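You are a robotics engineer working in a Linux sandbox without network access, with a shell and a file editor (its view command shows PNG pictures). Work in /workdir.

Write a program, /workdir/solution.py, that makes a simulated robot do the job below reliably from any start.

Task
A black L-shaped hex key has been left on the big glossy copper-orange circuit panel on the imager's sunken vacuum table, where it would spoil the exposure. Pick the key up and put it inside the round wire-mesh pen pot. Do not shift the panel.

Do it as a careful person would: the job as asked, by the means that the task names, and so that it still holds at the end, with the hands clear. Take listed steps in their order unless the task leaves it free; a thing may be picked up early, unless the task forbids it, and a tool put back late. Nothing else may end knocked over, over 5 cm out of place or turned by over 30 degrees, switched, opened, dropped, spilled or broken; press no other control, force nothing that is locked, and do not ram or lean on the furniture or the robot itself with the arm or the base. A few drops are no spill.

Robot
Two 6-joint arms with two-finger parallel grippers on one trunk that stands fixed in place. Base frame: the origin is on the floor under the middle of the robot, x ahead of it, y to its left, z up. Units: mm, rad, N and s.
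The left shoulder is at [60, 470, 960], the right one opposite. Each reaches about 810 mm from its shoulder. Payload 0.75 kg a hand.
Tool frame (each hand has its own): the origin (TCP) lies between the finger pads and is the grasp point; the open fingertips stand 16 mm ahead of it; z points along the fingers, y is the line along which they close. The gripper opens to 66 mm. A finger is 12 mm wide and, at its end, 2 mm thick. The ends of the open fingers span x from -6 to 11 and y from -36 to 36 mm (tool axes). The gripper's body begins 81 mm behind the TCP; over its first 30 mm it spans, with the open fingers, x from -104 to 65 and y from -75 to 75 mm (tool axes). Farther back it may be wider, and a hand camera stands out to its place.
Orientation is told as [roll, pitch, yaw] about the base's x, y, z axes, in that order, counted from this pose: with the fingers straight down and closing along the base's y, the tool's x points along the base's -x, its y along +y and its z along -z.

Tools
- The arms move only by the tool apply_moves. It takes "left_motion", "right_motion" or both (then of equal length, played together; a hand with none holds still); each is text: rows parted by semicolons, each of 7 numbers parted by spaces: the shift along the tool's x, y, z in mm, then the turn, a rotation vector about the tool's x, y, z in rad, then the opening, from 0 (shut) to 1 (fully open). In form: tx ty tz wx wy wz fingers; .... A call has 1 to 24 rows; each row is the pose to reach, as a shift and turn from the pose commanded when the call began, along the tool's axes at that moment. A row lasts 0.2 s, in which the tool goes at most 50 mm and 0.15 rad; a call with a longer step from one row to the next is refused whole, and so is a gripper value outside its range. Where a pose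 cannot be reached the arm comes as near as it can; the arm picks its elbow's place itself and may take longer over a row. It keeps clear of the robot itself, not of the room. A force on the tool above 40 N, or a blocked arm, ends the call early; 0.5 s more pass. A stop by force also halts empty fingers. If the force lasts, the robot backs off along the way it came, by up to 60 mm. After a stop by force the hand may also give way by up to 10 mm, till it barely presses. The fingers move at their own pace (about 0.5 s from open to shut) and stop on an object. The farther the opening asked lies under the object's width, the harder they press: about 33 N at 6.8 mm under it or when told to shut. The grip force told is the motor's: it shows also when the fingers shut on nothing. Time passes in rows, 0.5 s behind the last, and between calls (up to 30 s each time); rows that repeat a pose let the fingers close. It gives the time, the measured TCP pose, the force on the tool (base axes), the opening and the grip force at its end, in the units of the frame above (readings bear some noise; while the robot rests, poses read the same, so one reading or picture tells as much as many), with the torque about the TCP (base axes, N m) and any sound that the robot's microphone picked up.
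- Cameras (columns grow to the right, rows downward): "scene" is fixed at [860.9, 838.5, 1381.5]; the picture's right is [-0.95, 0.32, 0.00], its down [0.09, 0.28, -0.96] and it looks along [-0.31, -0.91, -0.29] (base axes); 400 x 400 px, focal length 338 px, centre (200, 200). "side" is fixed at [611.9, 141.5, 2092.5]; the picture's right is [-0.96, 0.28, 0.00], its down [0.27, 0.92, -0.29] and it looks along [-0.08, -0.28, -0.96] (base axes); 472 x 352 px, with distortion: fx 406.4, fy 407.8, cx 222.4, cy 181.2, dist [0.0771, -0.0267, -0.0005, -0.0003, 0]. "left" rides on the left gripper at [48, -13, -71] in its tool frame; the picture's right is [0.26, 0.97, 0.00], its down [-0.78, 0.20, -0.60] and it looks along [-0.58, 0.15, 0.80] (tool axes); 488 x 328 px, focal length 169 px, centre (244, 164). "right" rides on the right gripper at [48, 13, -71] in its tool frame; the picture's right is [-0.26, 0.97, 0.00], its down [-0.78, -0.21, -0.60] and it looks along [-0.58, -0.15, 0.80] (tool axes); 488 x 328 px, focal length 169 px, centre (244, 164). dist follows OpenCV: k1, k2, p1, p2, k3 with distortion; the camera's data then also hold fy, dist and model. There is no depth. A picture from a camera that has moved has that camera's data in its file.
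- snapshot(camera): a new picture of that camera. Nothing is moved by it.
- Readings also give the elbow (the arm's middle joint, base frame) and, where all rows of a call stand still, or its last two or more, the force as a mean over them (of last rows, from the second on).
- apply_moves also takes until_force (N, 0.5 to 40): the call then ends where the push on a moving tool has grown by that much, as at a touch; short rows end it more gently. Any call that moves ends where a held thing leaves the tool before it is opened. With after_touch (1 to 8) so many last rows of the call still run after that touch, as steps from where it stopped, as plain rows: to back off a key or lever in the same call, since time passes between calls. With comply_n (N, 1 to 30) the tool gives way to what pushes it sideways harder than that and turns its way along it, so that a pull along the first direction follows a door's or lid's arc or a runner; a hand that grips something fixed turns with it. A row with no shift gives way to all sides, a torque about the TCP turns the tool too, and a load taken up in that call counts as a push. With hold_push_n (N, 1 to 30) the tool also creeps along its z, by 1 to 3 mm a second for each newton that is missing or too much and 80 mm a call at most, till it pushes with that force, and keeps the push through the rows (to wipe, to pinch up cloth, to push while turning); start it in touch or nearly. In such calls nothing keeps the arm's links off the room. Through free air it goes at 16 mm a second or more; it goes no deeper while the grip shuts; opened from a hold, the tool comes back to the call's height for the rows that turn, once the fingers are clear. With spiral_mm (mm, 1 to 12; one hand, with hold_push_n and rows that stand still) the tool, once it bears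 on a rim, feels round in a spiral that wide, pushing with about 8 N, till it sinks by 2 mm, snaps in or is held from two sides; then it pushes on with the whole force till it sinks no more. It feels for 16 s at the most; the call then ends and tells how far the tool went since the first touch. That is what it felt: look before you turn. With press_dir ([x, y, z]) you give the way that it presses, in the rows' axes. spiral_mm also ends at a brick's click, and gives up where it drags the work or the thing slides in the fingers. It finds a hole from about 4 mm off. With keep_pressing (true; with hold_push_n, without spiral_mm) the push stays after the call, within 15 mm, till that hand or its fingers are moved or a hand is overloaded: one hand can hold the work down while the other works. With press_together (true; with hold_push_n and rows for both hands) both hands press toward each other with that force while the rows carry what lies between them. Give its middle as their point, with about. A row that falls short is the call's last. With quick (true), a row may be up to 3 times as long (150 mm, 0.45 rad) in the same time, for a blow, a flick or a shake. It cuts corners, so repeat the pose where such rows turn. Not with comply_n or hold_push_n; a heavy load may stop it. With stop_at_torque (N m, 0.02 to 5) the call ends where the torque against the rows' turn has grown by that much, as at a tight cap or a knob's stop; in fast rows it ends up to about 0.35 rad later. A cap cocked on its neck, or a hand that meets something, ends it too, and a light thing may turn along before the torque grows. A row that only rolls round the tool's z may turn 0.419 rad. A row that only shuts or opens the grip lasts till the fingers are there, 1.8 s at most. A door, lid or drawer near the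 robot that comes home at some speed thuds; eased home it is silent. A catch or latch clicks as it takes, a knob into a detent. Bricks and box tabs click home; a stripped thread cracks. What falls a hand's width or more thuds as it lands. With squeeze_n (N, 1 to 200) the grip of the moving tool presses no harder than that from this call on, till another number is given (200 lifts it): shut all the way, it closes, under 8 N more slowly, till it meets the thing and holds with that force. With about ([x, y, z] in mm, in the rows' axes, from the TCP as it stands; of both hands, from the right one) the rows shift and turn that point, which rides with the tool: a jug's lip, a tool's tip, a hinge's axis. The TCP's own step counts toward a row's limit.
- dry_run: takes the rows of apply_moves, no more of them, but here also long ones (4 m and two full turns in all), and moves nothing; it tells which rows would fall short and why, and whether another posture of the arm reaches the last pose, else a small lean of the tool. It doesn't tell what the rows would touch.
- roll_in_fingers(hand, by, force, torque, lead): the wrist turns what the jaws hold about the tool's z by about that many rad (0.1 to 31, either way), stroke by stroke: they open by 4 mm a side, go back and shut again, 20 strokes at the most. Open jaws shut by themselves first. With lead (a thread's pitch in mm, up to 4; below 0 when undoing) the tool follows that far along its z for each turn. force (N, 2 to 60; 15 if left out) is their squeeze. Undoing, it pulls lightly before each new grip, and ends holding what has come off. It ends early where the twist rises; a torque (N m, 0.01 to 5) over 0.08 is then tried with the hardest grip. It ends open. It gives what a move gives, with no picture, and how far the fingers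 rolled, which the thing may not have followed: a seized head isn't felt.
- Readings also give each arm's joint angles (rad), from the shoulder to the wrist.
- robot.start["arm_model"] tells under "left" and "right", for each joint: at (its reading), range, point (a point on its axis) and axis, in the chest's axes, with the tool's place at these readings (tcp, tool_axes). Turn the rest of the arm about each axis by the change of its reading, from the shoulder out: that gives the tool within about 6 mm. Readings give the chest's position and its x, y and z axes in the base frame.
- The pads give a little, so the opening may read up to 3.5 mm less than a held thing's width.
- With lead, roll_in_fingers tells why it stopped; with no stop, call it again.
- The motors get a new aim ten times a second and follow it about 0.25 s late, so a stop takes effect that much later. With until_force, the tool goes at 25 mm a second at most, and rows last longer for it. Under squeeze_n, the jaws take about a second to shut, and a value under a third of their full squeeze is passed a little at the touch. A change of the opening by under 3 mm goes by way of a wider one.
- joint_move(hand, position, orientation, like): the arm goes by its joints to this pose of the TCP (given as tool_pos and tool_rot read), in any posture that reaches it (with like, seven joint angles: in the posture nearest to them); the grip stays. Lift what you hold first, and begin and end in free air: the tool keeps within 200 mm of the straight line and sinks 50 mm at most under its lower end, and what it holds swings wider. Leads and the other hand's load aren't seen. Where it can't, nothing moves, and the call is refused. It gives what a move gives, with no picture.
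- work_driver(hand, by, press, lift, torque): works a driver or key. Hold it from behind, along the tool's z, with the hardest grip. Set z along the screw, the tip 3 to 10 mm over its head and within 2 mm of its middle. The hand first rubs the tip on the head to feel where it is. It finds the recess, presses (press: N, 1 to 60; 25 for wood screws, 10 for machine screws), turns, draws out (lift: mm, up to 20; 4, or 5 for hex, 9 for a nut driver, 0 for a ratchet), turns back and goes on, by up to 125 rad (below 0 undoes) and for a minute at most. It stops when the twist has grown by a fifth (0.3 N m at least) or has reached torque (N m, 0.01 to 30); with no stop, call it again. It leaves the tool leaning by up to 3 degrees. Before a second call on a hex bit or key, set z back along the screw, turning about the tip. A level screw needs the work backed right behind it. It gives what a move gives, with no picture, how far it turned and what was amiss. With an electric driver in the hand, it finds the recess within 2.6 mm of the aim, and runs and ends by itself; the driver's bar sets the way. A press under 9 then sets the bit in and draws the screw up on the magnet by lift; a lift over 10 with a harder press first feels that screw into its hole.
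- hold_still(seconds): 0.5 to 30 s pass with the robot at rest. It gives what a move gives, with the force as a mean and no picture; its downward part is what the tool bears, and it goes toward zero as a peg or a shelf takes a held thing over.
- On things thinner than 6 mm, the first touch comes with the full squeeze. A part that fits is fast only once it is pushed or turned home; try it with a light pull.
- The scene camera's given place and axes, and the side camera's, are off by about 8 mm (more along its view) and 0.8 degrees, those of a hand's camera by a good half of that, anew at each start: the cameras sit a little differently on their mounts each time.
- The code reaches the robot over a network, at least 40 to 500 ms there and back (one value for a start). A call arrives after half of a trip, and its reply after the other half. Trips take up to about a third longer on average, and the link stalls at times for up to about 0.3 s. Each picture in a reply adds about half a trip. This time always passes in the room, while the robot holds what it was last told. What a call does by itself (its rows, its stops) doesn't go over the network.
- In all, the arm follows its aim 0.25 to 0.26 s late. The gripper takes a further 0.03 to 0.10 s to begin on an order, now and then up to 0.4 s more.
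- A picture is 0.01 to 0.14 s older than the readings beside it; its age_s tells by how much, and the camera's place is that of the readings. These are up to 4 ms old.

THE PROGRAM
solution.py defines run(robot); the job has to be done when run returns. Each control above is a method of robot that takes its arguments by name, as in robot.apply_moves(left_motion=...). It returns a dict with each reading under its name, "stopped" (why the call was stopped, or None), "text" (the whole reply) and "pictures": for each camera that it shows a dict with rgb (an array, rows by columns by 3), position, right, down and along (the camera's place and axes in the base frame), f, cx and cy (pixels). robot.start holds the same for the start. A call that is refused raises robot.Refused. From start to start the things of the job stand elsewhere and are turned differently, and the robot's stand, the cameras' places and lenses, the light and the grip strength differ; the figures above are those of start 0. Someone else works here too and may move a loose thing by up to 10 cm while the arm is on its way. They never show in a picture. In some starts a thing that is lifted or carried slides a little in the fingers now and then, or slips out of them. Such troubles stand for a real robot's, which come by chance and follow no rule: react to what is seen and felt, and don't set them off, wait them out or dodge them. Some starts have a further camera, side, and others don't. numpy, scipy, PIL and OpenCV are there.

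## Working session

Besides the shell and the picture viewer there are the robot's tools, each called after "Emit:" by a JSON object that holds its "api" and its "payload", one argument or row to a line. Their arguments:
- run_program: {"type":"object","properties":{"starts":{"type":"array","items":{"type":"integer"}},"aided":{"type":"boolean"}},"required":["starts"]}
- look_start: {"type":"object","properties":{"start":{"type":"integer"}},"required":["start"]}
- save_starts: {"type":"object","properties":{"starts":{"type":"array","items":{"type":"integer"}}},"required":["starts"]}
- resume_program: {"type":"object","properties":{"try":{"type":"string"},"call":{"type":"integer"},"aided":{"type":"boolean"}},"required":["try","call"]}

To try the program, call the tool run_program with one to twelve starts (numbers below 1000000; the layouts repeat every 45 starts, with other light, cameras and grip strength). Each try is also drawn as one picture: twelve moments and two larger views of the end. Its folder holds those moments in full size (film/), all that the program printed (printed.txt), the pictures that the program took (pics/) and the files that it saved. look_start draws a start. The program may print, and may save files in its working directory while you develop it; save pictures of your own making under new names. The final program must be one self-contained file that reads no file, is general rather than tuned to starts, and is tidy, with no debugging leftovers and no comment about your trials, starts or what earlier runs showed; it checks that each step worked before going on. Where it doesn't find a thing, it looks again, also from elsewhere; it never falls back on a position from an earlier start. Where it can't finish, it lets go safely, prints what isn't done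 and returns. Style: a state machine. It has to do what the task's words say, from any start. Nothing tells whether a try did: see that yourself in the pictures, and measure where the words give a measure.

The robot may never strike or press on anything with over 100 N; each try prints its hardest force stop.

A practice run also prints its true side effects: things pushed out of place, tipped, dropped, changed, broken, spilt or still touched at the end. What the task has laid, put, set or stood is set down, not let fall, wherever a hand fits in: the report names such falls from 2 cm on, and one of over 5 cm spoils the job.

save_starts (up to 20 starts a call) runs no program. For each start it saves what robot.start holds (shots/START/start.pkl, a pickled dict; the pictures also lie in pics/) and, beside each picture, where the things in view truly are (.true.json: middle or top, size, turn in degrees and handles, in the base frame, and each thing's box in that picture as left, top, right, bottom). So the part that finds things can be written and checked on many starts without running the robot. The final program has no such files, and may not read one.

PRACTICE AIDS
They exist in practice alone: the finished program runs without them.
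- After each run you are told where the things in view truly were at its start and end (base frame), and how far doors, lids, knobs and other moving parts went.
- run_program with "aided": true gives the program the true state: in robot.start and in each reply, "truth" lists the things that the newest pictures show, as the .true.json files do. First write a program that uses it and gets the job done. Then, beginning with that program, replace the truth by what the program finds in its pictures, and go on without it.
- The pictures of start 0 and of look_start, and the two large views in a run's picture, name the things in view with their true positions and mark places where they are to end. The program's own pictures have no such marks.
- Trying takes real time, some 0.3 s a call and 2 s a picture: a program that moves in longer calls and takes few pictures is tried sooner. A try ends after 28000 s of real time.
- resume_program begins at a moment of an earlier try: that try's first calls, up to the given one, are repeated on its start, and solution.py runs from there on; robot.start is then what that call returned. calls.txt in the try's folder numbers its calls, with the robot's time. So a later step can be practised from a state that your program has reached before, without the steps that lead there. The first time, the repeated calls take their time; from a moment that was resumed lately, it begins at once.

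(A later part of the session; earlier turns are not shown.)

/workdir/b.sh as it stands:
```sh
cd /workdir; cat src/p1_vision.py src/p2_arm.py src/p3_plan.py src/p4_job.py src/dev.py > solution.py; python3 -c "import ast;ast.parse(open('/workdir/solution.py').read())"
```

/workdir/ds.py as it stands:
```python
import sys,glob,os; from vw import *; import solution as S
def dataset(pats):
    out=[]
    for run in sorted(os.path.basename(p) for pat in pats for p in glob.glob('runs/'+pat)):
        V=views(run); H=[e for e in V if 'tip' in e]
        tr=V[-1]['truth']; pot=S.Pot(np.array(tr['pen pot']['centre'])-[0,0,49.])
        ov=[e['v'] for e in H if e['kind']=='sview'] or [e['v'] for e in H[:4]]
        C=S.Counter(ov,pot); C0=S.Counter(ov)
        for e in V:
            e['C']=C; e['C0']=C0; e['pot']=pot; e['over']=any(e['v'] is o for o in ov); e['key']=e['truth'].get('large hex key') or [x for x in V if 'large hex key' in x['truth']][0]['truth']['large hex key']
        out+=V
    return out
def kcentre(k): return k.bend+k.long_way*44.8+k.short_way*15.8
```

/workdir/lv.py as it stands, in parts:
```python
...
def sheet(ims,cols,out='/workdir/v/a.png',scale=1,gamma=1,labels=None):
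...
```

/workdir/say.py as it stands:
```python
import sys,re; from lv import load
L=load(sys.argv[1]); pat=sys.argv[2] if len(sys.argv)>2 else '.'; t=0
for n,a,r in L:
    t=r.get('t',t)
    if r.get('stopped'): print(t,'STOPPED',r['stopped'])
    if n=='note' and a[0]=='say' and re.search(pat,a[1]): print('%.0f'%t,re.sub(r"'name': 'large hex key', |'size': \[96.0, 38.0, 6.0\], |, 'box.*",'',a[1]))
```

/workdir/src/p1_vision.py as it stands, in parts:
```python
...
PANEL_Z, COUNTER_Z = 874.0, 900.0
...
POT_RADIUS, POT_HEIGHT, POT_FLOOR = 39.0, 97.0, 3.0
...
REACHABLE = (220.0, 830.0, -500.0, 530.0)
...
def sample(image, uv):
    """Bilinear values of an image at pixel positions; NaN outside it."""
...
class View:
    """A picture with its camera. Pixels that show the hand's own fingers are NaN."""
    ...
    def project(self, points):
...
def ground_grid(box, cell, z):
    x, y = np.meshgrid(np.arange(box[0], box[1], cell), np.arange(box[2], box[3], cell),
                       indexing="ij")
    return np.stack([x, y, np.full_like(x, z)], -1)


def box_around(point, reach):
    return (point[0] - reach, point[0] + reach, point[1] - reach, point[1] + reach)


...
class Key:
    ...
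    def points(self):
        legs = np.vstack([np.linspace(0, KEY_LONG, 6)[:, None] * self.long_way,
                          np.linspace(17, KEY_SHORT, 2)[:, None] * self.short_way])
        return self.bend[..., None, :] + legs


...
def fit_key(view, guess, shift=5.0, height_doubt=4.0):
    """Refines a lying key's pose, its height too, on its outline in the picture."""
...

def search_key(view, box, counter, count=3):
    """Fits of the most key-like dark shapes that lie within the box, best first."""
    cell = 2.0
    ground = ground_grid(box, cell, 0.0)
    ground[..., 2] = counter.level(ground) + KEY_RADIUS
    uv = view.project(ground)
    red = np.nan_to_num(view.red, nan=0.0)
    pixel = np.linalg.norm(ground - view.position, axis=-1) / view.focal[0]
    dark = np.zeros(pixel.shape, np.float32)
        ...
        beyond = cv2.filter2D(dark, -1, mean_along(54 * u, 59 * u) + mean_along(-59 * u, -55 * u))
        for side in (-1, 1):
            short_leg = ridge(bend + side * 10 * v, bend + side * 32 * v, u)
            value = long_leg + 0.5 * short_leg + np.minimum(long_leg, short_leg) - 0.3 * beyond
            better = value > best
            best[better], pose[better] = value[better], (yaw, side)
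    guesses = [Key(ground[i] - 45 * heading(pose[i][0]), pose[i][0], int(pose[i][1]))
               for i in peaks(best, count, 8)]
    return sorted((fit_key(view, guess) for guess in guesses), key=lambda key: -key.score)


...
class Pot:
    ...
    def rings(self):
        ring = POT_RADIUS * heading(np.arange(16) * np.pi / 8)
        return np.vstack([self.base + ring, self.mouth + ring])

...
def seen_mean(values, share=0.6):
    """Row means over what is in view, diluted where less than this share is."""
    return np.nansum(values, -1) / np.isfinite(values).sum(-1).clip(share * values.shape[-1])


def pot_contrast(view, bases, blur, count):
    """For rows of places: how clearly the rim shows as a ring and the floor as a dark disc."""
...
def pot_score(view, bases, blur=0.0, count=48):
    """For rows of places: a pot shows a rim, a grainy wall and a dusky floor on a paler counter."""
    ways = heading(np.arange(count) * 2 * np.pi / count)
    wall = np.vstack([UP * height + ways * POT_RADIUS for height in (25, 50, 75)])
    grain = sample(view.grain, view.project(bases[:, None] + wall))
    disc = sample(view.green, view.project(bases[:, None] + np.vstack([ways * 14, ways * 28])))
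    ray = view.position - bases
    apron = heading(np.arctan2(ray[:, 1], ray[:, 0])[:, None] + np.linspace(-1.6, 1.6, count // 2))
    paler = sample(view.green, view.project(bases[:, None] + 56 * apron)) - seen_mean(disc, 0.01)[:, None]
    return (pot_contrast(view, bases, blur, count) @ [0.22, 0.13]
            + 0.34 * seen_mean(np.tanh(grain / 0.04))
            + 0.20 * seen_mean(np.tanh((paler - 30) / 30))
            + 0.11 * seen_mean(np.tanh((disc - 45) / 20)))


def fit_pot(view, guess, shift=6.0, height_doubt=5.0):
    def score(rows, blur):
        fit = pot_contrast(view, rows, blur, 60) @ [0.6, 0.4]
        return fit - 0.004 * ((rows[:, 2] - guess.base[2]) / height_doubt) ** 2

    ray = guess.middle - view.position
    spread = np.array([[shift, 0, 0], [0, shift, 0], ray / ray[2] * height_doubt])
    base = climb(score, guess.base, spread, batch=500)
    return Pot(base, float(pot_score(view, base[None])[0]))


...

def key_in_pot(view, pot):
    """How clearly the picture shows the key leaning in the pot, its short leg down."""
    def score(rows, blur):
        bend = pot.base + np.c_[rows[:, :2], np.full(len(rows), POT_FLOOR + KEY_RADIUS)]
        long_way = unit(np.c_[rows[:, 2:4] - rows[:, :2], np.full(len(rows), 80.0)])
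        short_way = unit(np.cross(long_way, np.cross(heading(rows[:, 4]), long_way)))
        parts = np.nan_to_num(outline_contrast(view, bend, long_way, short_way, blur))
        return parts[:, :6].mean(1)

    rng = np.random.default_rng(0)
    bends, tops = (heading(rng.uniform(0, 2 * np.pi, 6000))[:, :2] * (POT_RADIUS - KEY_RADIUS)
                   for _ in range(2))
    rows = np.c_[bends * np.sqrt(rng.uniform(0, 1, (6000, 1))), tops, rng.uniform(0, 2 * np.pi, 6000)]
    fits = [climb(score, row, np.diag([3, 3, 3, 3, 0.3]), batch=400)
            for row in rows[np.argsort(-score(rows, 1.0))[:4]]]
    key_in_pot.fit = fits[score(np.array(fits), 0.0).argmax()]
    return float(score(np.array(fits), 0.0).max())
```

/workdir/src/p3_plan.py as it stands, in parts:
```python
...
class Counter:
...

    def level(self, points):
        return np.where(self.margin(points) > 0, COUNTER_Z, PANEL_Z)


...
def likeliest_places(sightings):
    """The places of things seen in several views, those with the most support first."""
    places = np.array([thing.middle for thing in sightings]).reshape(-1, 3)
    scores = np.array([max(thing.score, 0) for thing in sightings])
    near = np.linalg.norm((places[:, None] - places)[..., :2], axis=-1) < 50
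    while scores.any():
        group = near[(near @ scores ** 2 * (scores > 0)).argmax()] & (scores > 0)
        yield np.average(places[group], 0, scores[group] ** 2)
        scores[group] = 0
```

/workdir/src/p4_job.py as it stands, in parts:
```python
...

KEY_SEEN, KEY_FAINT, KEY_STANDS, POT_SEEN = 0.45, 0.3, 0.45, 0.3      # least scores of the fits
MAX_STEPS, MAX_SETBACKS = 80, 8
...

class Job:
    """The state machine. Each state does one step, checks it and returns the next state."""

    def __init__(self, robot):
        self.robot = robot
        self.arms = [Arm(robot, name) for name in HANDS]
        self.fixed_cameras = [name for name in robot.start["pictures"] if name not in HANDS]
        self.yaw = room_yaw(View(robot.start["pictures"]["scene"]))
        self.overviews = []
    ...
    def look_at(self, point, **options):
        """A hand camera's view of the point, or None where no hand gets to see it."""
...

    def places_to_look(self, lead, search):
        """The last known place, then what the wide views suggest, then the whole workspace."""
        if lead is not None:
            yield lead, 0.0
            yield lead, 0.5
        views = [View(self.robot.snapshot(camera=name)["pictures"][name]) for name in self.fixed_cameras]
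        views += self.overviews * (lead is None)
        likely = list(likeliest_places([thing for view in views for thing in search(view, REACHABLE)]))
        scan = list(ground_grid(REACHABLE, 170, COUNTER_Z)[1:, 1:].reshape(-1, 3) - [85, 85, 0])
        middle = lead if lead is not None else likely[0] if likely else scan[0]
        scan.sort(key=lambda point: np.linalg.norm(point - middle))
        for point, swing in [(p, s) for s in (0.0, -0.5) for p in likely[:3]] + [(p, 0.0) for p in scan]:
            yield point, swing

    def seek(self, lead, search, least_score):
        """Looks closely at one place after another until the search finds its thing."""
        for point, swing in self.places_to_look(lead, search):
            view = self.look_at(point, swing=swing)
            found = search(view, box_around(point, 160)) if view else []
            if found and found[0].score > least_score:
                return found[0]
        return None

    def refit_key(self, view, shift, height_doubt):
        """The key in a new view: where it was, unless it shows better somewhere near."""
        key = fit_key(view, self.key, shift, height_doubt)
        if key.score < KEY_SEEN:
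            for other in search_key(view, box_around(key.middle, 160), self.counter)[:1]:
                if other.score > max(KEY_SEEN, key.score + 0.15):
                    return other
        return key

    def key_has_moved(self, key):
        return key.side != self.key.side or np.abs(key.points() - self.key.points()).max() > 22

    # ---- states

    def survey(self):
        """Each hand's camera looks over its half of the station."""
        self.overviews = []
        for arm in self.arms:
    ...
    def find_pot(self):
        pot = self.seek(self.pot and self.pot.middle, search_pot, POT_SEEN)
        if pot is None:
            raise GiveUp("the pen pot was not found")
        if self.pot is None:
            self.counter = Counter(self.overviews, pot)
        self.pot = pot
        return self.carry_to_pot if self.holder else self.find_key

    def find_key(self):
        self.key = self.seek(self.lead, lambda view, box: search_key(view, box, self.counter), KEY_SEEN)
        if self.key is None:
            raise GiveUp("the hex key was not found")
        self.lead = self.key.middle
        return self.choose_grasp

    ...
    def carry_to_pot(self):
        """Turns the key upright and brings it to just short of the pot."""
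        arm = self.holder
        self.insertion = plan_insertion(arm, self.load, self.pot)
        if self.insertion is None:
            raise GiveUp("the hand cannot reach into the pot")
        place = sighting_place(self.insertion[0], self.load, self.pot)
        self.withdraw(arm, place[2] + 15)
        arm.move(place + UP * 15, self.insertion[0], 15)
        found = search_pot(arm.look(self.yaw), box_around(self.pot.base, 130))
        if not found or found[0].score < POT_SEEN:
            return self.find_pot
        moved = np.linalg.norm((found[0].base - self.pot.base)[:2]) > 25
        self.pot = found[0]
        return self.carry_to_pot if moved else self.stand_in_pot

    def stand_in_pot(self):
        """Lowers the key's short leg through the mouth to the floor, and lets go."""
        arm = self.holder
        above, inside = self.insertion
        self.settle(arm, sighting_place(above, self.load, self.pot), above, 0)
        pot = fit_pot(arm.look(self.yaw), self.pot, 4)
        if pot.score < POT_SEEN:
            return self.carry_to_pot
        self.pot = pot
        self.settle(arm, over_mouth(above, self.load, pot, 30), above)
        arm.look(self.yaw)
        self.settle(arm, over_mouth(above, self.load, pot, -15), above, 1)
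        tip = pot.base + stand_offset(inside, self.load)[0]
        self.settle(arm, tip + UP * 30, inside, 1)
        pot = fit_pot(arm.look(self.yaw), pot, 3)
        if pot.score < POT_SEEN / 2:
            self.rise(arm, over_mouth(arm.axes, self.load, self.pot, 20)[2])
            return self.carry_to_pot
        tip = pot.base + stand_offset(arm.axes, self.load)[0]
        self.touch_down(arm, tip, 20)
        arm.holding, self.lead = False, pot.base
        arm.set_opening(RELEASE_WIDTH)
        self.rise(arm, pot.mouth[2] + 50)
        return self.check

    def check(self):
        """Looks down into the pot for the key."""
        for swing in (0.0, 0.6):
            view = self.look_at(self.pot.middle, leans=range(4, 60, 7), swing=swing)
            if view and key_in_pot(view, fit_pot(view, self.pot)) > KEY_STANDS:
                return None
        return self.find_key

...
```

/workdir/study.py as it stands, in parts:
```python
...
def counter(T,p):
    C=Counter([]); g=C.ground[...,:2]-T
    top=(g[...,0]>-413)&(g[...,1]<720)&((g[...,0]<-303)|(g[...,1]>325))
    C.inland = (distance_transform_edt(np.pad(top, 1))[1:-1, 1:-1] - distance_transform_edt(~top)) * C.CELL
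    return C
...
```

View /workdir/v/a.png

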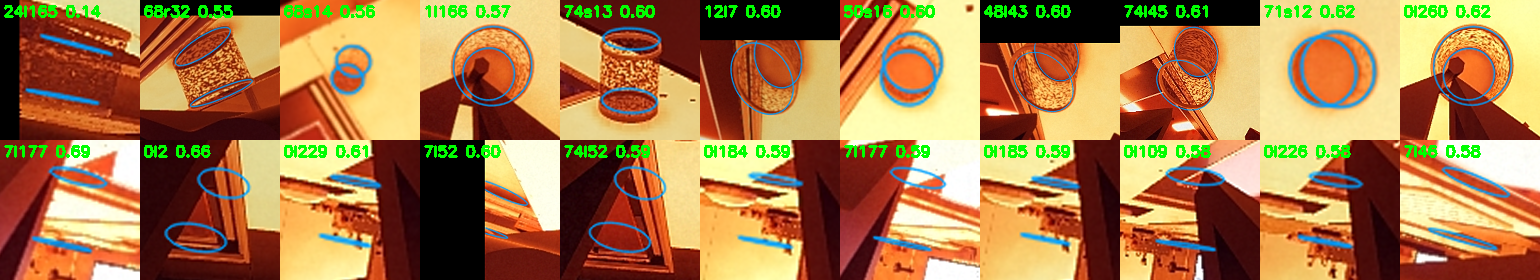

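```bash
cd /workdir && export OMP_NUM_THREADS=1 && python3 - <<'E'
s=open('src/p1_vision.py').read()
a=s.index('    return (pot_contrast(view, bases, blur, count) @'); b=s.index('def fit_pot')
s=s[:a]+'''    return (pot_contrast(view, bases, blur, count) @ [0.4, 0.24]
            + 0.62 * seen_mean(np.tanh(grain / 0.04))
            + 0.36 * seen_mean(np.tanh((paler - 30) / 30))
            + 0.20 * seen_mean(np.tanh((disc - 45) / 20)) - 0.64)


'''+s[b:]
s=s.replace('''    return sorted((fit_key(view, guess) for guess in guesses), key=lambda key: -key.score)
''','''    keys = [fit_key(view, guess) for guess in guesses]
    for key in keys:
        key.score -= 0.15 * counter.at_bed_frame(key.points())
    return sorted(keys, key=lambda key: -key.score)
''')
s=s.replace('def search_key(view, box, counter, count=3):','def search_key(view, box, counter, count=5):')
open('src/p1_vision.py','w').write(s)

s=open('src/p3_plan.py').read()
s=s.replace('''    def level(self, points):''','''    def at_bed_frame(self, points):
        """Whether any of the points lies by the bed's frame, whose dark gaps look like a key."""
        margin = self.margin(points)
        return bool(((-45 < margin) & (margin < 5)).any())

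    def level(self, points):''')
s=s.replace("scores = np.array([max(thing.score, 0) for thing in sightings])","scores = np.array([max(thing.score, 0.0) for thing in sightings])")
open('src/p3_plan.py','w').write(s)

s=open('src/p4_job.py').read()
s=s.replace("KEY_SEEN, KEY_FAINT, KEY_STANDS, POT_SEEN = 0.45, 0.3, 0.45, 0.3      # least scores of the fits",
"SURE, SEEN, FAINT = 0.6, 0.42, 0.28     # scores of a fit, for key and pot alike\nKEY_STANDS = 0.45")
a=s.index('    def places_to_look'); b=s.index('    def key_has_moved')
s=s[:a]+'''    def places_to_look(self, lead, search):
        """The last known place, then what the wide views suggest, then the whole workspace."""
        if lead is not None:
            yield lead, 0.0
            yield lead, -0.5
        views = [View(self.robot.snapshot(camera=name)["pictures"][name]) for name in self.fixed_cameras]
        views += self.overviews * (lead is None)
        likely = list(likeliest_places([thing for view in views for thing in search(view, REACHABLE)]))
        scan = list(ground_grid(REACHABLE, 170, COUNTER_Z)[1:, 1:].reshape(-1, 3) - [85, 85, 0])
        middle = lead if lead is not None else likely[0] if likely else scan[0]
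        scan.sort(key=lambda point: np.linalg.norm(point - middle))
        for point, swing in [(p, s) for s in (0.0, -0.5) for p in likely[:3]] + [(p, 0.0) for p in scan]:
            yield point, swing

    def seek(self, lead, search):
        """Looks at one place after another until a find is clear, or two views agree on it."""
        earlier = []
        for point, swing in self.places_to_look(lead, search):
            for more in (0.0, 0.5, -0.3):
                view = self.look_at(point, swing=swing + more)
                finds = search(view, box_around(point, 160)) if view else []
                finds = [find for find in finds if find.score > SEEN]
                for find in finds:
                    if find.score > SURE or any(apart(find, other) < 20 for other in earlier):
                        return find
                if not finds:
                    break
                earlier, point = earlier + finds, finds[0].middle
        return None

    def refit_key(self, view, shift, height_doubt):
        """The key in a new view: where it was, unless it shows better somewhere near."""
        key = fit_key(view, self.key, shift, height_doubt)
        if key.score < SEEN:
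            for other in search_key(view, box_around(key.middle, 160), self.counter)[:1]:
                if other.score > (SURE if apart(other, key) > 20 else key.score):
                    return other
        return key

'''+s[b:]
s=s.replace("self.seek(self.pot and self.pot.middle, search_pot, POT_SEEN)","self.seek(self.pot and self.pot.middle, search_pot)")
s=s.replace("search_key(view, box, self.counter), KEY_SEEN)","search_key(view, box, self.counter))")
s=s.replace("KEY_FAINT","FAINT").replace("KEY_SEEN","SEEN").replace("POT_SEEN / 2","FAINT / 2").replace("POT_SEEN","FAINT")
s=s.replace('''class Job:''','''def apart(one, other):
    return np.linalg.norm((one.middle - other.middle)[:2])


class Job:''')
s=s.replace("moved = np.linalg.norm((found[0].base - self.pot.base)[:2]) > 25","moved = apart(found[0], self.pot) > 25")
open('src/p4_job.py','w').write(s)
E
bash b.sh
cat > p1.py <<'E'
from ds import *
ims=[];lab=[]
for e in dataset(['006*','007_start7','008_start4*','008_start5*','008_start6*']):
    if e['cam']=='left' and 'tip' in e and e['width']>10 and np.isfinite(sample(e['v'].shade,e['v'].project(e['pot'].rings()))).mean()>0.9 and e['v'].position[2]>1050:
        v=e['v']; p=S.fit_pot(v,e['pot'],8); z=S.key_in_pot(v,p)
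        uv=v.project(p.rings()); c=np.nanmean(uv,0); r=max(np.nanmax(abs(uv-c))*1.3,30)
        M=np.array([[70/r,0,70-c[0]*70/r],[0,70/r,70-c[1]*70/r]])
        ims.append(cv2.warpAffine(v.rgb.astype('uint8'),M,(140,140),flags=cv2.INTER_CUBIC)); lab.append('%s%s%.0f %.2f'%(e['run'][9:],e['cam'][0],e['t'],z))
sheet(ims,11,labels=lab)
E
timeout 500 python3 p1.py
```

```text
(no output)
```

View /workdir/v/a.png

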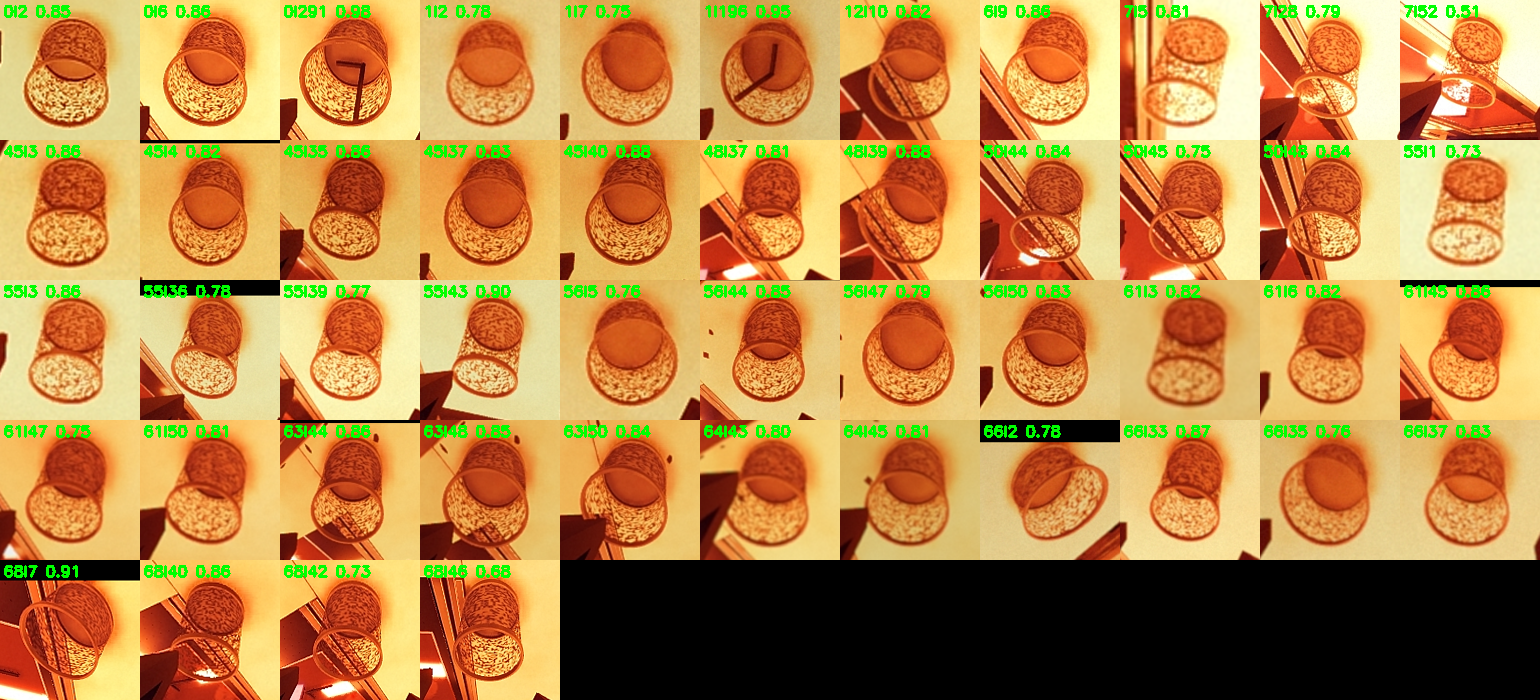

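```bash
cd /workdir && export OMP_NUM_THREADS=1 && python3 - <<'E'
s=open('src/p1_vision.py').read()
a=s.index('def key_in_pot')
s=s[:a]+'''def key_in_pot(view, pot):
    """The area (square mm) of the pot's floor that something as black as the key covers."""
    floor = ground_grid(box_around(pot.base, POT_RADIUS), 1.0, pot.base[2] + POT_FLOOR)
    floor = floor[np.linalg.norm(floor - pot.base, axis=-1) < POT_RADIUS - 3]
    red = sample(view.red, view.project(floor))
    red = red[np.isfinite(red)]
    return int((red < np.median(red) - 0.35).sum()) if len(red) else 0
'''
open('src/p1_vision.py','w').write(s)
s=open('src/p4_job.py').read()
s=s.replace("KEY_STANDS = 0.45","KEY_AREA = 90                           # the least that the key covers of the pot's floor")
s=s.replace("> KEY_STANDS","> KEY_AREA")
open('src/p4_job.py','w').write(s)
E
bash b.sh; sed -i 's/^sheet.*/print(lab)/' p1.py; timeout 500 python3 p1.py
```

```text
['0l2 0.00', '0l6 0.00', '0l291 381.00', '1l2 0.00', '1l7 0.00', '1l196 337.00', '12l10 0.00', '6l9 0.00', '7l5 0.00', '7l28 0.00', '7l52 0.00', '45l3 0.00', '45l4 3.00', '45l35 0.00', '45l37 0.00', '45l40 16.00', '48l37 0.00', '48l39 0.00', '50l44 0.00', '50l45 0.00', '50l48 0.00', '55l1 0.00', '55l3 0.00', '55l36 0.00', '55l39 0.00', '55l43 0.00', '56l5 0.00', '56l44 0.00', '56l47 1.00', '56l50 0.00', '61l3 0.00', '61l6 0.00', '61l45 0.00', '61l47 0.00', '61l50 0.00', '63l44 0.00', '63l48 0.00', '63l50 0.00', '64l43 0.00', '64l45 0.00', '66l2 0.00', '66l33 0.00', '66l35 0.00', '66l37 0.00', '68l7 0.00', '68l40 0.00', '68l42 0.00', '68l46 0.00']
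```

Emit:
{"api": "run_program", "payload": {
  "starts": [0,1,6,7,12,24],
  "aided": true
}}

```text
start 0: the program ran to its end; ended at 192 s after 122 calls; force stops 0; side effects: none; picture: runs/009_start0/film.png
truly, at the start (base frame, mm): large hex key middle [650.0, -130.0, 877.0], turned -90.0 degrees; pen pot middle [495.0, 189.0, 949.0], turned -92.0 degrees; circuit panel middle [794.0, -260.0, 873.0], turned -90.0 degrees; cordless mouse middle [448.0, -770.0, 920.0], turned -96.0 degrees; vacuum switch middle [350.0, -720.0, 801.0], turned to 0.0 degrees (shut 0.0, open 90.0); hard mouse mat middle [456.0, -797.0, 901.0], turned -89.0 degrees
truly, at the end (base frame, mm): large hex key middle [518.0, 185.0, 952.0], turned -171.0 degrees; pen pot middle [495.0, 189.0, 949.0], turned -92.0 degrees; circuit panel middle [794.0, -260.0, 873.0], turned -90.0 degrees; cordless mouse middle [448.0, -770.0, 920.0], turned -96.0 degrees; hard mouse mat middle [456.0, -797.0, 901.0], turned -89.0 degrees; vacuum switch middle [350.0, -720.0, 801.0], turned to 0.0 degrees (shut 0.0, open 90.0)
truly, parts that move: vacuum switch turns from 0 (shut) to 90 (open) degrees: 0 at the start, 0 to 0 on the way, 0 at the end; vacuum table slides from 0 (shut) to 760 (open) mm: 0 at the start, 0 to 0 on the way, -0 at the end
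The hex key stands in the pen pot.

start 1: the program ran to its end; ended at 233 s after 143 calls; force stops 0; side effects: none; picture: runs/009_start1/film.png
truly, at the start (base frame, mm): large hex key middle [582.0, -130.0, 877.0], turned -90.0 degrees; pen pot middle [440.0, 212.0, 949.0], turned -36.0 degrees; circuit panel middle [726.0, -260.0, 873.0], turned -90.0 degrees; cordless mouse middle [348.0, -770.0, 920.0], turned -96.0 degrees; hard mouse mat middle [356.0, -797.0, 901.0], turned -89.0 degrees; vacuum switch middle [250.0, -720.0, 801.0], turned to 0.0 degrees (shut 0.0, open 90.0)
truly, at the end (base frame, mm): large hex key middle [436.0, 224.0, 949.0], turned -93.0 degrees; pen pot middle [440.0, 212.0, 949.0], turned -36.0 degrees; circuit panel middle [726.0, -260.0, 873.0], turned -90.0 degrees; cordless mouse middle [348.0, -770.0, 920.0], turned -96.0 degrees; hard mouse mat middle [356.0, -797.0, 901.0], turned -89.0 degrees
truly, parts that move: vacuum switch turns from 0 (shut) to 90 (open) degrees: 0 at the start, 0 to 0 on the way, 0 at the end; vacuum table slides from 0 (shut) to 760 (open) mm: 0 at the start, 0 to 0 on the way, 0 at the end
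The hex key stands in the pen pot.

start 6: the program ran to its end; ended at 428 s after 287 calls; force stops 0; side effects: none; picture: runs/009_start6/film.png
truly, at the start (base frame, mm): large hex key middle [547.0, -199.0, 878.0], turned -90.0 degrees; pen pot middle [472.0, 134.0, 949.0], turned 71.0 degrees; circuit panel middle [691.0, -329.0, 874.0], turned -90.0 degrees
truly, at the end (base frame, mm): large hex key middle [300.0, 4.0, 903.0], turned 23.0 degrees; pen pot middle [472.0, 134.0, 949.0], turned 71.0 degrees; circuit panel middle [691.0, -329.0, 874.0], turned -90.0 degrees; cordless mouse middle [398.0, -770.0, 920.0], turned -96.0 degrees; hard mouse mat middle [405.0, -797.0, 901.0], turned -89.0 degrees; vacuum switch middle [300.0, -720.0, 801.0], turned to 0.0 degrees (shut 0.0, open 90.0)
truly, parts that move: vacuum switch turns from 0 (shut) to 90 (open) degrees: 0 at the start, 0 to 0 on the way, 0 at the end; vacuum table slides from 0 (shut) to 760 (open) mm: 0 at the start, 0 to 0 on the way, 0 at the end; imager start button slides from 0 (shut) to 4 (open) mm: -0 at the start, -0 to -0 on the way, -0 at the end
Not done: the hex key is not in the pen pot; the hex key was not found.

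start 7: the program ran to its end; ended at 979 s after 457 calls; force stops 0; side effects: none; picture: runs/009_start7/film.png
truly, at the start (base frame, mm): large hex key middle [647.0, -118.0, 878.0], turned -90.0 degrees; pen pot middle [631.0, 131.0, 950.0], turned 138.0 degrees; circuit panel middle [791.0, -248.0, 874.0], turned -90.0 degrees; panel cleaner switch middle [-31.0, 680.0, 1008.0], turned to 0.0 degrees (shut 0.0, open 60.0)
truly, at the end (base frame, mm): large hex key middle [457.0, -130.0, 903.0], turned -69.0 degrees; pen pot middle [631.0, 131.0, 950.0], turned 138.0 degrees; circuit panel middle [791.0, -248.0, 874.0], turned -90.0 degrees; cordless mouse middle [498.0, -720.0, 920.0], turned -96.0 degrees; vacuum switch middle [400.0, -670.0, 801.0], turned to 0.0 degrees (shut 0.0, open 90.0); panel cleaner switch middle [-31.0, 680.0, 1008.0], turned to 0.0 degrees (shut 0.0, open 60.0); hard mouse mat middle [505.0, -747.0, 901.0], turned -89.0 degrees
truly, parts that move: panel cleaner switch turns from 0 (shut) to 60 (open) degrees: 0 at the start, 0 to 0 on the way, 0 at the end; vacuum switch turns from 0 (shut) to 90 (open) degrees: 0 at the start, 0 to 0 on the way, 0 at the end; vacuum table slides from 0 (shut) to 760 (open) mm: 0 at the start, 0 to 0 on the way, 0 at the end
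Not done: the hex key is not in the pen pot; the key would not go into the pot.

start 12: the program ran to its end; ended at 203 s after 123 calls; force stops 0; side effects: none; picture: runs/009_start12/film.png
truly, at the start (base frame, mm): large hex key middle [597.0, -125.0, 878.0], turned -90.0 degrees; pen pot middle [475.0, 125.0, 950.0], turned 51.0 degrees; circuit panel middle [741.0, -255.0, 874.0], turned -90.0 degrees
truly, at the end (base frame, mm): large hex key middle [494.0, 123.0, 953.0], turned -166.0 degrees; pen pot middle [475.0, 125.0, 950.0], turned 51.0 degrees; circuit panel middle [741.0, -254.0, 874.0], turned -90.0 degrees; cordless mouse middle [448.0, -720.0, 920.0], turned -96.0 degrees; hard mouse mat middle [455.0, -747.0, 901.0], turned -89.0 degrees; vacuum switch middle [350.0, -670.0, 801.0], turned to 0.0 degrees (shut 0.0, open 90.0)
truly, parts that move: vacuum switch turns from 0 (shut) to 90 (open) degrees: 0 at the start, 0 to 0 on the way, 0 at the end; vacuum table slides from 0 (shut) to 760 (open) mm: 0 at the start, 0 to 0 on the way, 0 at the end
The hex key stands in the pen pot.

start 24: the program ran to its end; ended at 195 s after 134 calls; force stops 0; side effects: none; picture: runs/009_start24/film.png
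truly, at the start (base frame, mm): large hex key middle [619.0, -130.0, 877.0], turned -90.0 degrees; pen pot middle [380.0, 71.0, 949.0], turned -169.0 degrees; circuit panel middle [763.0, -260.0, 873.0], turned -90.0 degrees
truly, at the end (base frame, mm): large hex key middle [368.0, 64.0, 950.0], turned 68.0 degrees; pen pot middle [379.0, 74.0, 949.0], turned -169.0 degrees; circuit panel middle [763.0, -260.0, 873.0], turned -90.0 degrees; cordless mouse middle [398.0, -770.0, 920.0], turned -96.0 degrees; hard mouse mat middle [406.0, -797.0, 901.0], turned -89.0 degrees; vacuum switch middle [300.0, -720.0, 801.0], turned to 0.0 degrees (shut 0.0, open 90.0)
truly, parts that move: vacuum switch turns from 0 (shut) to 90 (open) degrees: 0 at the start, 0 to 0 on the way, 0 at the end; vacuum table slides from 0 (shut) to 760 (open) mm: 0 at the start, 0 to 0 on the way, 0 at the end
The hex key stands in the pen pot.
```

```bash
cd /workdir && python3 say.py 009_start6 | cut -c1-200 | head -90
```

```text
0 STATE survey
13 STATE find_pot
13 search_pot 0.7s wide [494. 154. 905.] s0.84|[444.  28. 898.] s0.05|[491.  10. 902.] s-0.12
13 search_pot 0.8s wide [468. 138. 901.] s0.66|[822.  -1. 901.] s0.34|[648.   3. 900.] s0.31
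13 search_pot 0.8s wide [476. 138. 895.] s0.81|[698.  18. 897.] s0.31|[738.  21. 901.] s0.24
13 search_pot 0.8s wide [480. 135. 897.] s0.60|[526.  22. 898.] s0.14|[480. 450. 899.] s0.13
13 search_pot 0.8s wide [464. 132. 899.] s0.40|[447. -26. 897.] s0.14|[ 448. -576.  892.] s-0.04
13 search_pot 0.6s wide [513. -50. 897.] s0.06|[ 438. -463.  896.] s-0.10
23 search_pot 0.4s near [476. 137. 893.] s0.76|[443.  19. 899.] s0.12|[580.  19. 898.] s-0.07
23 STATE find_key
23 search_key 2.9s wide [ 544. -243.  877.] 92 -1 s0.60|[453. -44. 905.] 172 +1 s0.06|[429. -41. 878.] 268 -1 s-0.18|[ 456. -457.  903.] 98 +1 s-0.26|[ 412. -404.  876.] 77 -1 s-0.32
23 search_key 3.0s wide [ 522. -236.  877.] 89 -1 s0.67|[ 413. -422.  878.] 264 +1 s0.10|[414.  -3. 877.] 3 +1 s0.01|[413.  29. 877.] 354 -1 s-0.19|[303. 386. 904.] 328 +1 s-0.27
23 search_key 3.0s wide [616. 110. 906.] 219 -1 s0.21|[616.  83. 896.] 102 +1 s0.17|[619. 150. 897.] 251 -1 s0.15|[791.  13. 878.] 176 +1 s-0.02|[886.  14. 877.] 176 +1 s-0.37
23 search_key 2.8s wide [ 823. -414.  877.] 133 -1 s0.32|[569.  66. 902.] 91 +1 s0.07|[584. 100. 905.] 214 -1 s0.01|[704.  17. 876.] 185 +1 s-0.00|[488.  12. 878.] 1 +1 s-0.11
23 search_key 2.9s wide [ 529. -247.  878.] 89 -1 s0.58|[548. 179. 903.] 140 +1 s0.19|[536. 160. 901.] 169 -1 s0.09|[474. -17. 875.] 72 +1 s0.05|[499.  22. 876.] 187 -1 s-0.02
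23 search_key 2.9s wide [ 529. -246.  877.] 88 -1 s0.67|[505. -15. 879.] 3 +1 s0.04|[702.  -7. 873.] 183 -1 s-0.07|[496.  10. 879.] 4 -1 s-0.12|[714.  18. 874.] 183 -1 s-0.14
48 search_key 1.0s near [ 533. -245.  877.] 93 -1 s0.61|[424. -98. 878.] 92 -1 s0.29|[ 423. -116.  879.] 92 -1 s0.16|[ 420. -115.  879.] 359 +1 s0.06|[ 544. -138.  876.] 147 +1 s-0.06
48 STATE choose_grasp
48 relay 0.7s [ 340. -160.  903.] 83 -1 s0.00
48 grasp right L 1 19 0 False comfort 1.0
48 STATE approach
57 refit [ 531. -243.  879.] 89 -1 s0.70 TRUE [547.0, -199.0, 878.0] yaw -90.0 tilt 0
60 search_key 0.9s near [ 578. -239.  876.] 73 -1 s0.41|[ 554. -225.  878.] 334 -1 s0.25|[ 579. -241.  875.] 348 +1 s0.19|[ 601. -248.  872.] 53 +1 s0.16|[ 593. -223.  870.] 194 -1 s0.14
60 refit [ 526. -252.  875.] 97 -1 s0.09 TRUE [603.0, -203.0, 878.0] yaw -109.0 tilt 0
60 STATE find_key
68 search_key 1.0s near [ 577. -244.  876.] 74 -1 s0.65|[426. -99. 878.] 93 -1 s0.29|[ 539. -238.  877.] 349 +1 s0.23|[ 589. -177.  880.] 173 +1 s0.21|[423. -95. 877.] 357 +1 s0.10
68 STATE choose_grasp
68 relay 0.7s [ 340. -160.  903.] 84 -1 s0.00
68 grasp right S 1 19 0 False comfort 1.0
68 STATE approach
76 refit [ 577. -244.  873.] 72 -1 s0.48 TRUE [603.0, -203.0, 878.0] yaw -109.0 tilt 0
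79 refit [ 577. -244.  874.] 72 -1 s0.42 TRUE [603.0, -203.0, 878.0] yaw -109.0 tilt 0
80 refit [ 577. -244.  875.] 72 -1 s0.42 TRUE [603.0, -203.0, 878.0] yaw -109.0 tilt 0
80 STATE pinch
89 touched [ 0.6 -0.2  3.4] F [-11.2, -6.4, -0.4]
89 search_key 0.9s near [ 569. -240.  878.] 68 -1 s0.41|[ 553. -255.  875.] 285 +1 s0.20|[ 595. -421.  876.] 94 +1 s0.17|[ 570. -218.  878.] 333 +1 s0.12|[ 571. -221.  881.] 253 +1 s0.06
89 refit [ 569. -240.  878.] 68 -1 s0.41 TRUE [603.0, -203.0, 878.0] yaw -109.0 tilt 0
94 STATE lay_down
108 touched [ 0.1 -0.3 -0.2] F [-0.8, -1.8, -4.0]
113 refit [ 335. -160.  901.] 83 -1 s0.91 TRUE [358.0, -115.0, 903.0] yaw -96.0 tilt 0
113 STATE choose_grasp
113 grasp left L -1 45 0 True comfort 0.89
113 STATE approach
124 refit [ 334. -158.  888.] 84 -1 s0.94 TRUE [358.0, -115.0, 903.0] yaw -96.0 tilt 0
126 refit [ 330. -160.  887.] 84 -1 s0.91 TRUE [358.0, -115.0, 903.0] yaw -96.0 tilt 0
128 refit [ 329. -161.  886.] 84 -1 s0.90 TRUE [358.0, -115.0, 903.0] yaw -96.0 tilt 0
128 STATE pinch
137 touched [-0.7 -0.5  2.6] F [-4.2, 4.2, -0.2]
137 refit [ 328. -167.  884.] 83 -1 s0.62 TRUE [358.0, -115.0, 903.0] yaw -96.0 tilt 0
142 STATE carry_to_pot
142 insertion 0.1s ('leans', [36, 36], 'room', 12.5)
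144 EXC carry_to_pot Slipped()
144 STATE recover
145 STATE find_key
155 search_key 0.9s near [264. -32. 906.] 24 -1 s0.25|[304.  16. 877.] 94 -1 s0.08|[437. -11. 880.] 355 -1 s0.04|[439.  20. 875.] 4 -1 s0.02|[447.  24. 875.] 261 +1 s-0.00
160 search_key 0.9s near [440. -16. 875.] 4 -1 s0.04|[435.   9. 879.] 5 -1 s0.03|[443.  44. 873.] 3 -1 s-0.07|[408.  -7. 874.] 355 +1 s-0.25|[419.  20. 876.] 355 -1 s-0.37
160 search_key 2.6s wide [361. -50. 900.] 98 -1 s0.29|[453. -44. 905.] 172 +1 s0.06|[334.   4. 899.] 313 -1 s-0.12|[429. -38. 879.] 272 -1 s-0.25|[ 412. -405.  876.] 77 -1 s-0.32
160 search_key 2.7s wide [412. -78. 876.] 354 -1 s0.16|[421. -86. 903.] 264 +1 s0.06|[413.  -3. 877.] 3 +1 s0.02|[408.  24. 877.] 275 +1 s-0.15|[414.  29. 877.] 354 -1 s-0.20
170 search_key 0.8s near [431. -97. 878.] 359 -1 s0.29|[427. -13. 885.] 357 -1 s0.17|[306.  10. 874.] 98 -1 s0.16|[434.  18. 873.] 2 -1 s0.00|[552.  22. 874.] 184 -1 s-0.22
175 search_key 0.9s near [344.   6. 901.] 104 +1 s0.30|[427.  -5. 875.] 272 +1 s0.22|[269. -31. 902.] 29 +1 s0.16|[347.  21. 876.] 184 -1 s0.08|[426. -12. 876.] 5 -1 s0.06
179 search_key 0.9s near [429. -13. 877.] 5 -1 s0.10|[432.  16. 878.] 267 +1 s0.09|[428.  13. 878.] 4 -1 s0.02|[559. -13. 877.] 175 +1 s-0.07|[476.  22. 876.] 356 +1 s-0.27
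184 search_key 0.8s near [437. -14. 877.] 3 +1 s0.16|[515. 118. 902.] 110 +1 s0.08|[440.  16. 872.] 2 -1 s-0.08|[420. -14. 875.] 3 +1 s-0.22|[419.  10. 878.] 4 +1 s-0.33
188 search_key 0.8s near [ 431. -111.  878.] 267 +1 s0.23|[430. -13. 874.] 2 -1 s0.20|[432.  44. 874.] 358 -1 s0.15|[433.  16. 873.] 0 -1 s0.11|[619. -11. 878.] 186 -1 s-0.04
192 search_key 0.9s near [432. -99. 876.] 2 -1 s0.22|[436. -96. 877.] 266 +1 s0.19|[434. -14. 877.] 3 +1 s0.19|[436.  18. 871.] 1 -1 s0.01|[435.  42. 879.] 355 -1 s-0.03
197 search_key 0.8s near [347.   8. 903.] 203 -1 s0.70|[339.  39. 902.] 7 -1 s0.24|[304.  14. 876.] 105 -1 s0.13|[529.  25. 877.] 184 -1 s-0.12|[453.  28. 875.] 257 +1 s-0.17
197 STATE choose_grasp
197 relay 1.1s [ 340. -160.  903.] 83 -1 s0.00
197 grasp right S 1 22 0 False comfort 0.88
197 STATE approach
206 refit [347.  16. 893.] 203 -1 s0.63 TRUE [300.0, 4.0, 903.0] yaw 23.0 tilt 0
208 refit [345.  23. 884.] 209 -1 s0.55 TRUE [300.0, 4.0, 903.0] yaw 23.0 tilt 0
210 refit [342.  30. 872.] 212 -1 s0.53 TRUE [300.0, 4.0, 903.0] yaw 23.0 tilt 0
210 STATE pinch
217 touched [-0.1  0.1 35.9] F [-10.0, -14.3, -2.2]
217 refit [343.  28. 875.] 209 -1 s0.47 TRUE [300.0, 4.0, 903.0] yaw 23.0 tilt 0
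218 EXC pinch Blocked('the fingers did not close on the key')
218 STATE recover
222 STATE find_key
234 search_key 0.9s near [438.  19. 883.] 274 +1 s0.29|[272. -25. 896.] 22 -1 s0.19|[440.  35. 879.] 275 +1 s0.08|[443. 121. 892.] 65 -1 s0.08|[323.  67. 900.] 301 -1 s-0.09
239 search_key 0.9s near [348.  55. 896.] 358 -1 s0.20|[286. -19. 897.] 30 -1 s0.09|[505.  45. 908.] 182 -1 s0.06|[521.  25. 879.] 183 -1 s-0.15|[304.   9. 875.] 269 +1 s-0.17
239 search_key 2.6s wide [362. -48. 900.] 98 -1 s0.26|[453. -45. 905.] 172 +1 s0.06|[429. -41. 878.] 268 -1 s-0.16|[336.   5. 899.] 312 -1 s-0.19|[ 412. -405.  876.] 77 -1 s-0.31
239 search_key 2.7s wide [ 413. -426.  877.] 265 +1 s0.07|[422. -86. 904.] 264 +1 s0.05|[414.  -3. 876.] 3 +1 s0.02|[ 418. -427.  903.] 94 -1 s-0.06|[414.  29. 877.] 354 -1 s-0.19
256 search_key 0.9s near [432. -12. 877.] 3 -1 s0.15|[307.   9. 876.] 102 -1 s0.13|[436.  20. 873.] 2 -1 s0.06|[566.  50. 875.] 185 +1 s-0.12|[478.  21. 875.] 357 +1 s-0.15
262 search_key 0.9s near [ 442. -561.  881.] 93 -1 s0.20|[ 443. -612.  876.] 91 -1 s0.18|[ 443. -567.  875.] 3 +1 s0.13|[ 445. -560.  878.] 263 +1 s0.11|[ 434. -595.  882.] 349 +1 s-0.03
267 search_key 0.9s near [428. -14. 879.] 5 -1 s0.07|[553. -13. 876.] 175 +1 s0.06|[435.  20. 875.] 266 +1 s0.05|[429.  14. 876.] 5 -1 s-0.03|[483.  23. 877.] 355 +1 s-0.27
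272 search_key 0.9s near [438. -14. 877.] 3 +1 s0.14|[516. 117. 902.] 110 +1 s0.08|[441.  19. 874.] 356 -1 s-0.02|[419. -14. 877.] 3 +1 s-0.21|[419.  11. 877.] 3 +1 s-0.32
278 search_key 0.8s near [ 434. -613.  879.] 95 -1 s0.13|[ 431. -559.  877.] 355 -1 s0.03|[ 430. -563.  879.] 91 -1 s0.01|[ 427. -608.  879.] 354 +1 s-0.01|[ 429. -653.  876.] 88 -1 s-0.09
283 search_key 0.9s near [434. -97. 880.] 265 +1 s0.25|[431. -99. 878.] 0 -1 s0.24|[434. -14. 877.] 3 +1 s0.21|[435.  42. 879.] 356 -1 s0.03|[433.  14. 875.] 3 -1 s-0.06
292 search_key 0.9s near [446.  21. 883.] 268 +1 s0.22|[355.  29. 906.] 139 +1 s0.15|[442.  33. 881.] 274 +1 s0.13|[295. -14. 900.] 22 -1 s0.09|[328.  69. 904.] 296 -1 s-0.09
301 search_key 1.0s near [304.  14. 877.] 101 -1 s0.17|[297.  15. 875.] 274 +1 s0.13|[280. -20. 897.] 28 -1 s0.10|[453.  27. 875.] 256 +1 s-0.16|[420.  14. 879.] 5 +1 s-0.39
```

```bash
cd /workdir && python3 say.py 009_start7 | cut -c1-160 | head -80
```

```text
0 STATE survey
16 STATE find_pot
16 search_pot 0.8s wide [699.  53. 915.] s0.38|[598. 152. 900.] s0.08|[710. 431. 900.] s-0.01
16 search_pot 0.8s wide [618. 127. 897.] s0.40|[ 341. -258.  899.] s0.22|[ 427. -334.  896.] s0.14
16 search_pot 0.6s wide [644. 134. 889.] s0.63|[553.  67. 900.] s0.23|[363. 483. 893.] s0.15
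16 search_pot 0.7s wide [633. 132. 896.] s0.70|[641. 526. 900.] s0.30|[547. 514. 906.] s0.19
16 search_pot 0.7s wide [ 675. -484.  894.] s0.23|[ 735. -378.  897.] s0.02|[ 741. -476.  904.] s-0.09
16 search_pot 0.7s wide [635. 136. 894.] s0.55|[555. -24. 893.] s0.22|[697.  -4. 895.] s-0.10
29 search_pot 0.5s near [625. 133. 901.] s0.59|[778.  55. 898.] s0.32|[579.  40. 894.] s-0.05
35 search_pot 0.5s near [630. 130. 901.] s0.72|[756.  51. 906.] s0.15|[764.  60. 900.] s0.10
35 STATE find_key
35 search_key 3.0s wide [ 683. -203.  872.] 91 -1 s0.65|[573. -64. 875.] 278 +1 s0.09|[582.  12. 878.] 357 -1 s-0.04|[573.  41. 876.] 357 -1 s-0.07|[716.   8. 8
35 search_key 2.9s wide [ 617. -172.  877.] 90 -1 s0.77|[ 503. -296.  903.] 85 +1 s0.21|[504.  30. 878.] 2 +1 s0.20|[ 503. -477.  903.] 85 -1 s0.07|[503.  61. 8
35 search_key 3.0s wide [722.  74. 902.] 91 -1 s0.08|[853. 118. 901.] 144 -1 s0.06|[757.  67. 877.] 184 -1 s0.01|[693.  68. 879.] 184 -1 s-0.03|[710.  63. 881.]
35 search_key 2.9s wide [ 631. -161.  876.] 90 -1 s0.88|[ 627. -153.  874.] 341 +1 s0.51|[527.  60. 879.] 3 -1 s0.18|[ 812. -292.  880.] 136 -1 s0.12|[666.  63.
35 search_key 3.0s wide [ 628. -163.  877.] 88 -1 s0.62|[ 823. -465.  878.] 152 -1 s0.28|[ 625. -158.  876.] 347 +1 s0.23|[ 552. -296.  866.] 97 +1 s-0.00|[ 549
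35 search_key 2.9s wide [ 631. -164.  876.] 89 -1 s0.78|[530.  60. 878.] 5 +1 s0.20|[526.  34. 880.] 359 +1 s0.20|[694.  42. 878.] 186 +1 s0.14|[775.  69. 875.]
63 search_key 0.9s near [ 636. -162.  874.] 90 -1 s0.60|[526. -10. 872.] 357 -1 s0.44|[521. -17. 874.] 88 -1 s0.35|[521.  36. 879.] 359 +1 s0.33|[526.  45. 871.
69 search_key 0.9s near [ 634. -161.  876.] 90 -1 s0.80|[ 636. -166.  877.] 14 +1 s0.18|[ 517. -154.  878.] 86 +1 s0.16|[ 708. -169.  873.] 171 -1 s0.07|[730.  
69 STATE choose_grasp
69 relay 0.9s [ 460. -180.  903.] 110 -1 s0.00
69 grasp right S 1 37 0 False comfort 0.51
69 STATE approach
80 refit [ 633. -166.  875.] 91 -1 s0.58 TRUE [647.0, -118.0, 878.0] yaw -90.0 tilt 0
83 refit [ 629. -164.  876.] 91 -1 s0.58 TRUE [647.0, -118.0, 878.0] yaw -90.0 tilt 0
85 refit [ 632. -165.  875.] 91 -1 s0.63 TRUE [647.0, -118.0, 878.0] yaw -90.0 tilt 0
85 STATE pinch
95 touched [ 1.4 -0.3  2.8] F [0.4, 1.4, 2.2]
95 refit [ 636. -166.  873.] 93 -1 s0.57 TRUE [647.0, -118.0, 878.0] yaw -90.0 tilt 0
101 STATE lay_down
116 touched [-0.4  1.  -0.5] F [-0.1, -1.4, -1.0]
122 refit [ 458. -181.  901.] 111 -1 s0.80 TRUE [456.0, -131.0, 903.0] yaw -69.0 tilt 0
122 STATE choose_grasp
122 grasp left L -1 45 0 True comfort 0.96
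122 STATE approach
133 refit [ 455. -183.  898.] 111 -1 s0.92 TRUE [456.0, -131.0, 903.0] yaw -69.0 tilt 0
137 refit [ 456. -185.  895.] 111 -1 s0.81 TRUE [456.0, -131.0, 903.0] yaw -69.0 tilt 0
139 refit [ 455. -186.  895.] 110 -1 s0.80 TRUE [456.0, -131.0, 903.0] yaw -69.0 tilt 0
139 STATE pinch
149 touched [-0.  -2.   3.5] F [2.4, -4.2, 3.2]
149 refit [ 456. -187.  895.] 110 -1 s0.57 TRUE [456.0, -131.0, 903.0] yaw -69.0 tilt 0
155 STATE carry_to_pot
155 insertion 0.2s ('leans', [54, 45], 'room', 8.2)
168 search_pot 0.1s near 
168 STATE find_pot
178 search_pot 0.4s near [625. 131. 896.] s0.62|[780.  15. 899.] s-0.02|[574.  40. 893.] s-0.05
178 STATE carry_to_pot
178 insertion 0.2s ('leans', [53, 44], 'room', 9.0)
188 search_pot 0.2s near [672.  81. 899.] s0.13
188 STATE find_pot
198 search_pot 0.3s near [629. 132. 899.] s0.63|[569.  38. 891.] s-0.04
198 STATE carry_to_pot
198 insertion 0.2s ('leans', [53, 44], 'room', 9.0)
208 search_pot 0.2s near [684.  62. 896.] s0.09
208 STATE find_pot
218 search_pot 0.3s near [628. 131. 898.] s0.60|[570.  38. 891.] s-0.01
218 STATE carry_to_pot
218 insertion 0.2s ('leans', [53, 44], 'room', 9.0)
229 search_pot 0.2s near [671.  80. 898.] s0.10
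229 STATE find_pot
239 search_pot 0.3s near [628. 132. 900.] s0.63|[569.  39. 893.] s-0.04
239 STATE carry_to_pot
239 insertion 0.2s ('leans', [53, 44], 'room', 9.0)
249 search_pot 0.2s near [682.  66. 900.] s0.09
249 STATE find_pot
259 search_pot 0.3s near [628. 132. 899.] s0.61|[570.  40. 892.] s-0.03
259 STATE carry_to_pot
259 insertion 0.2s ('leans', [53, 44], 'room', 9.0)
269 search_pot 0.2s near [683.  66. 902.] s0.06
269 STATE find_pot
279 search_pot 0.3s near [627. 132. 899.] s0.62|[571.  40. 891.] s-0.04
279 STATE carry_to_pot
279 insertion 0.2s ('leans', [53, 44], 'room', 9.0)
289 search_pot 0.2s near [682.  65. 899.] s0.10
289 STATE find_pot
299 search_pot 0.3s near [627. 130. 893.] s0.63|[569.  39. 892.] s-0.05
299 STATE carry_to_pot
299 insertion 0.2s ('leans', [53, 44], 'room', 9.0)
309 search_pot 0.2s near [682.  65. 901.] s0.08
309 STATE find_pot
```

```bash
cd /workdir && python3 vw.py 009_start6:56:90 009_start6:150:218 009_start7:165:190
```

```text
(no output)
```

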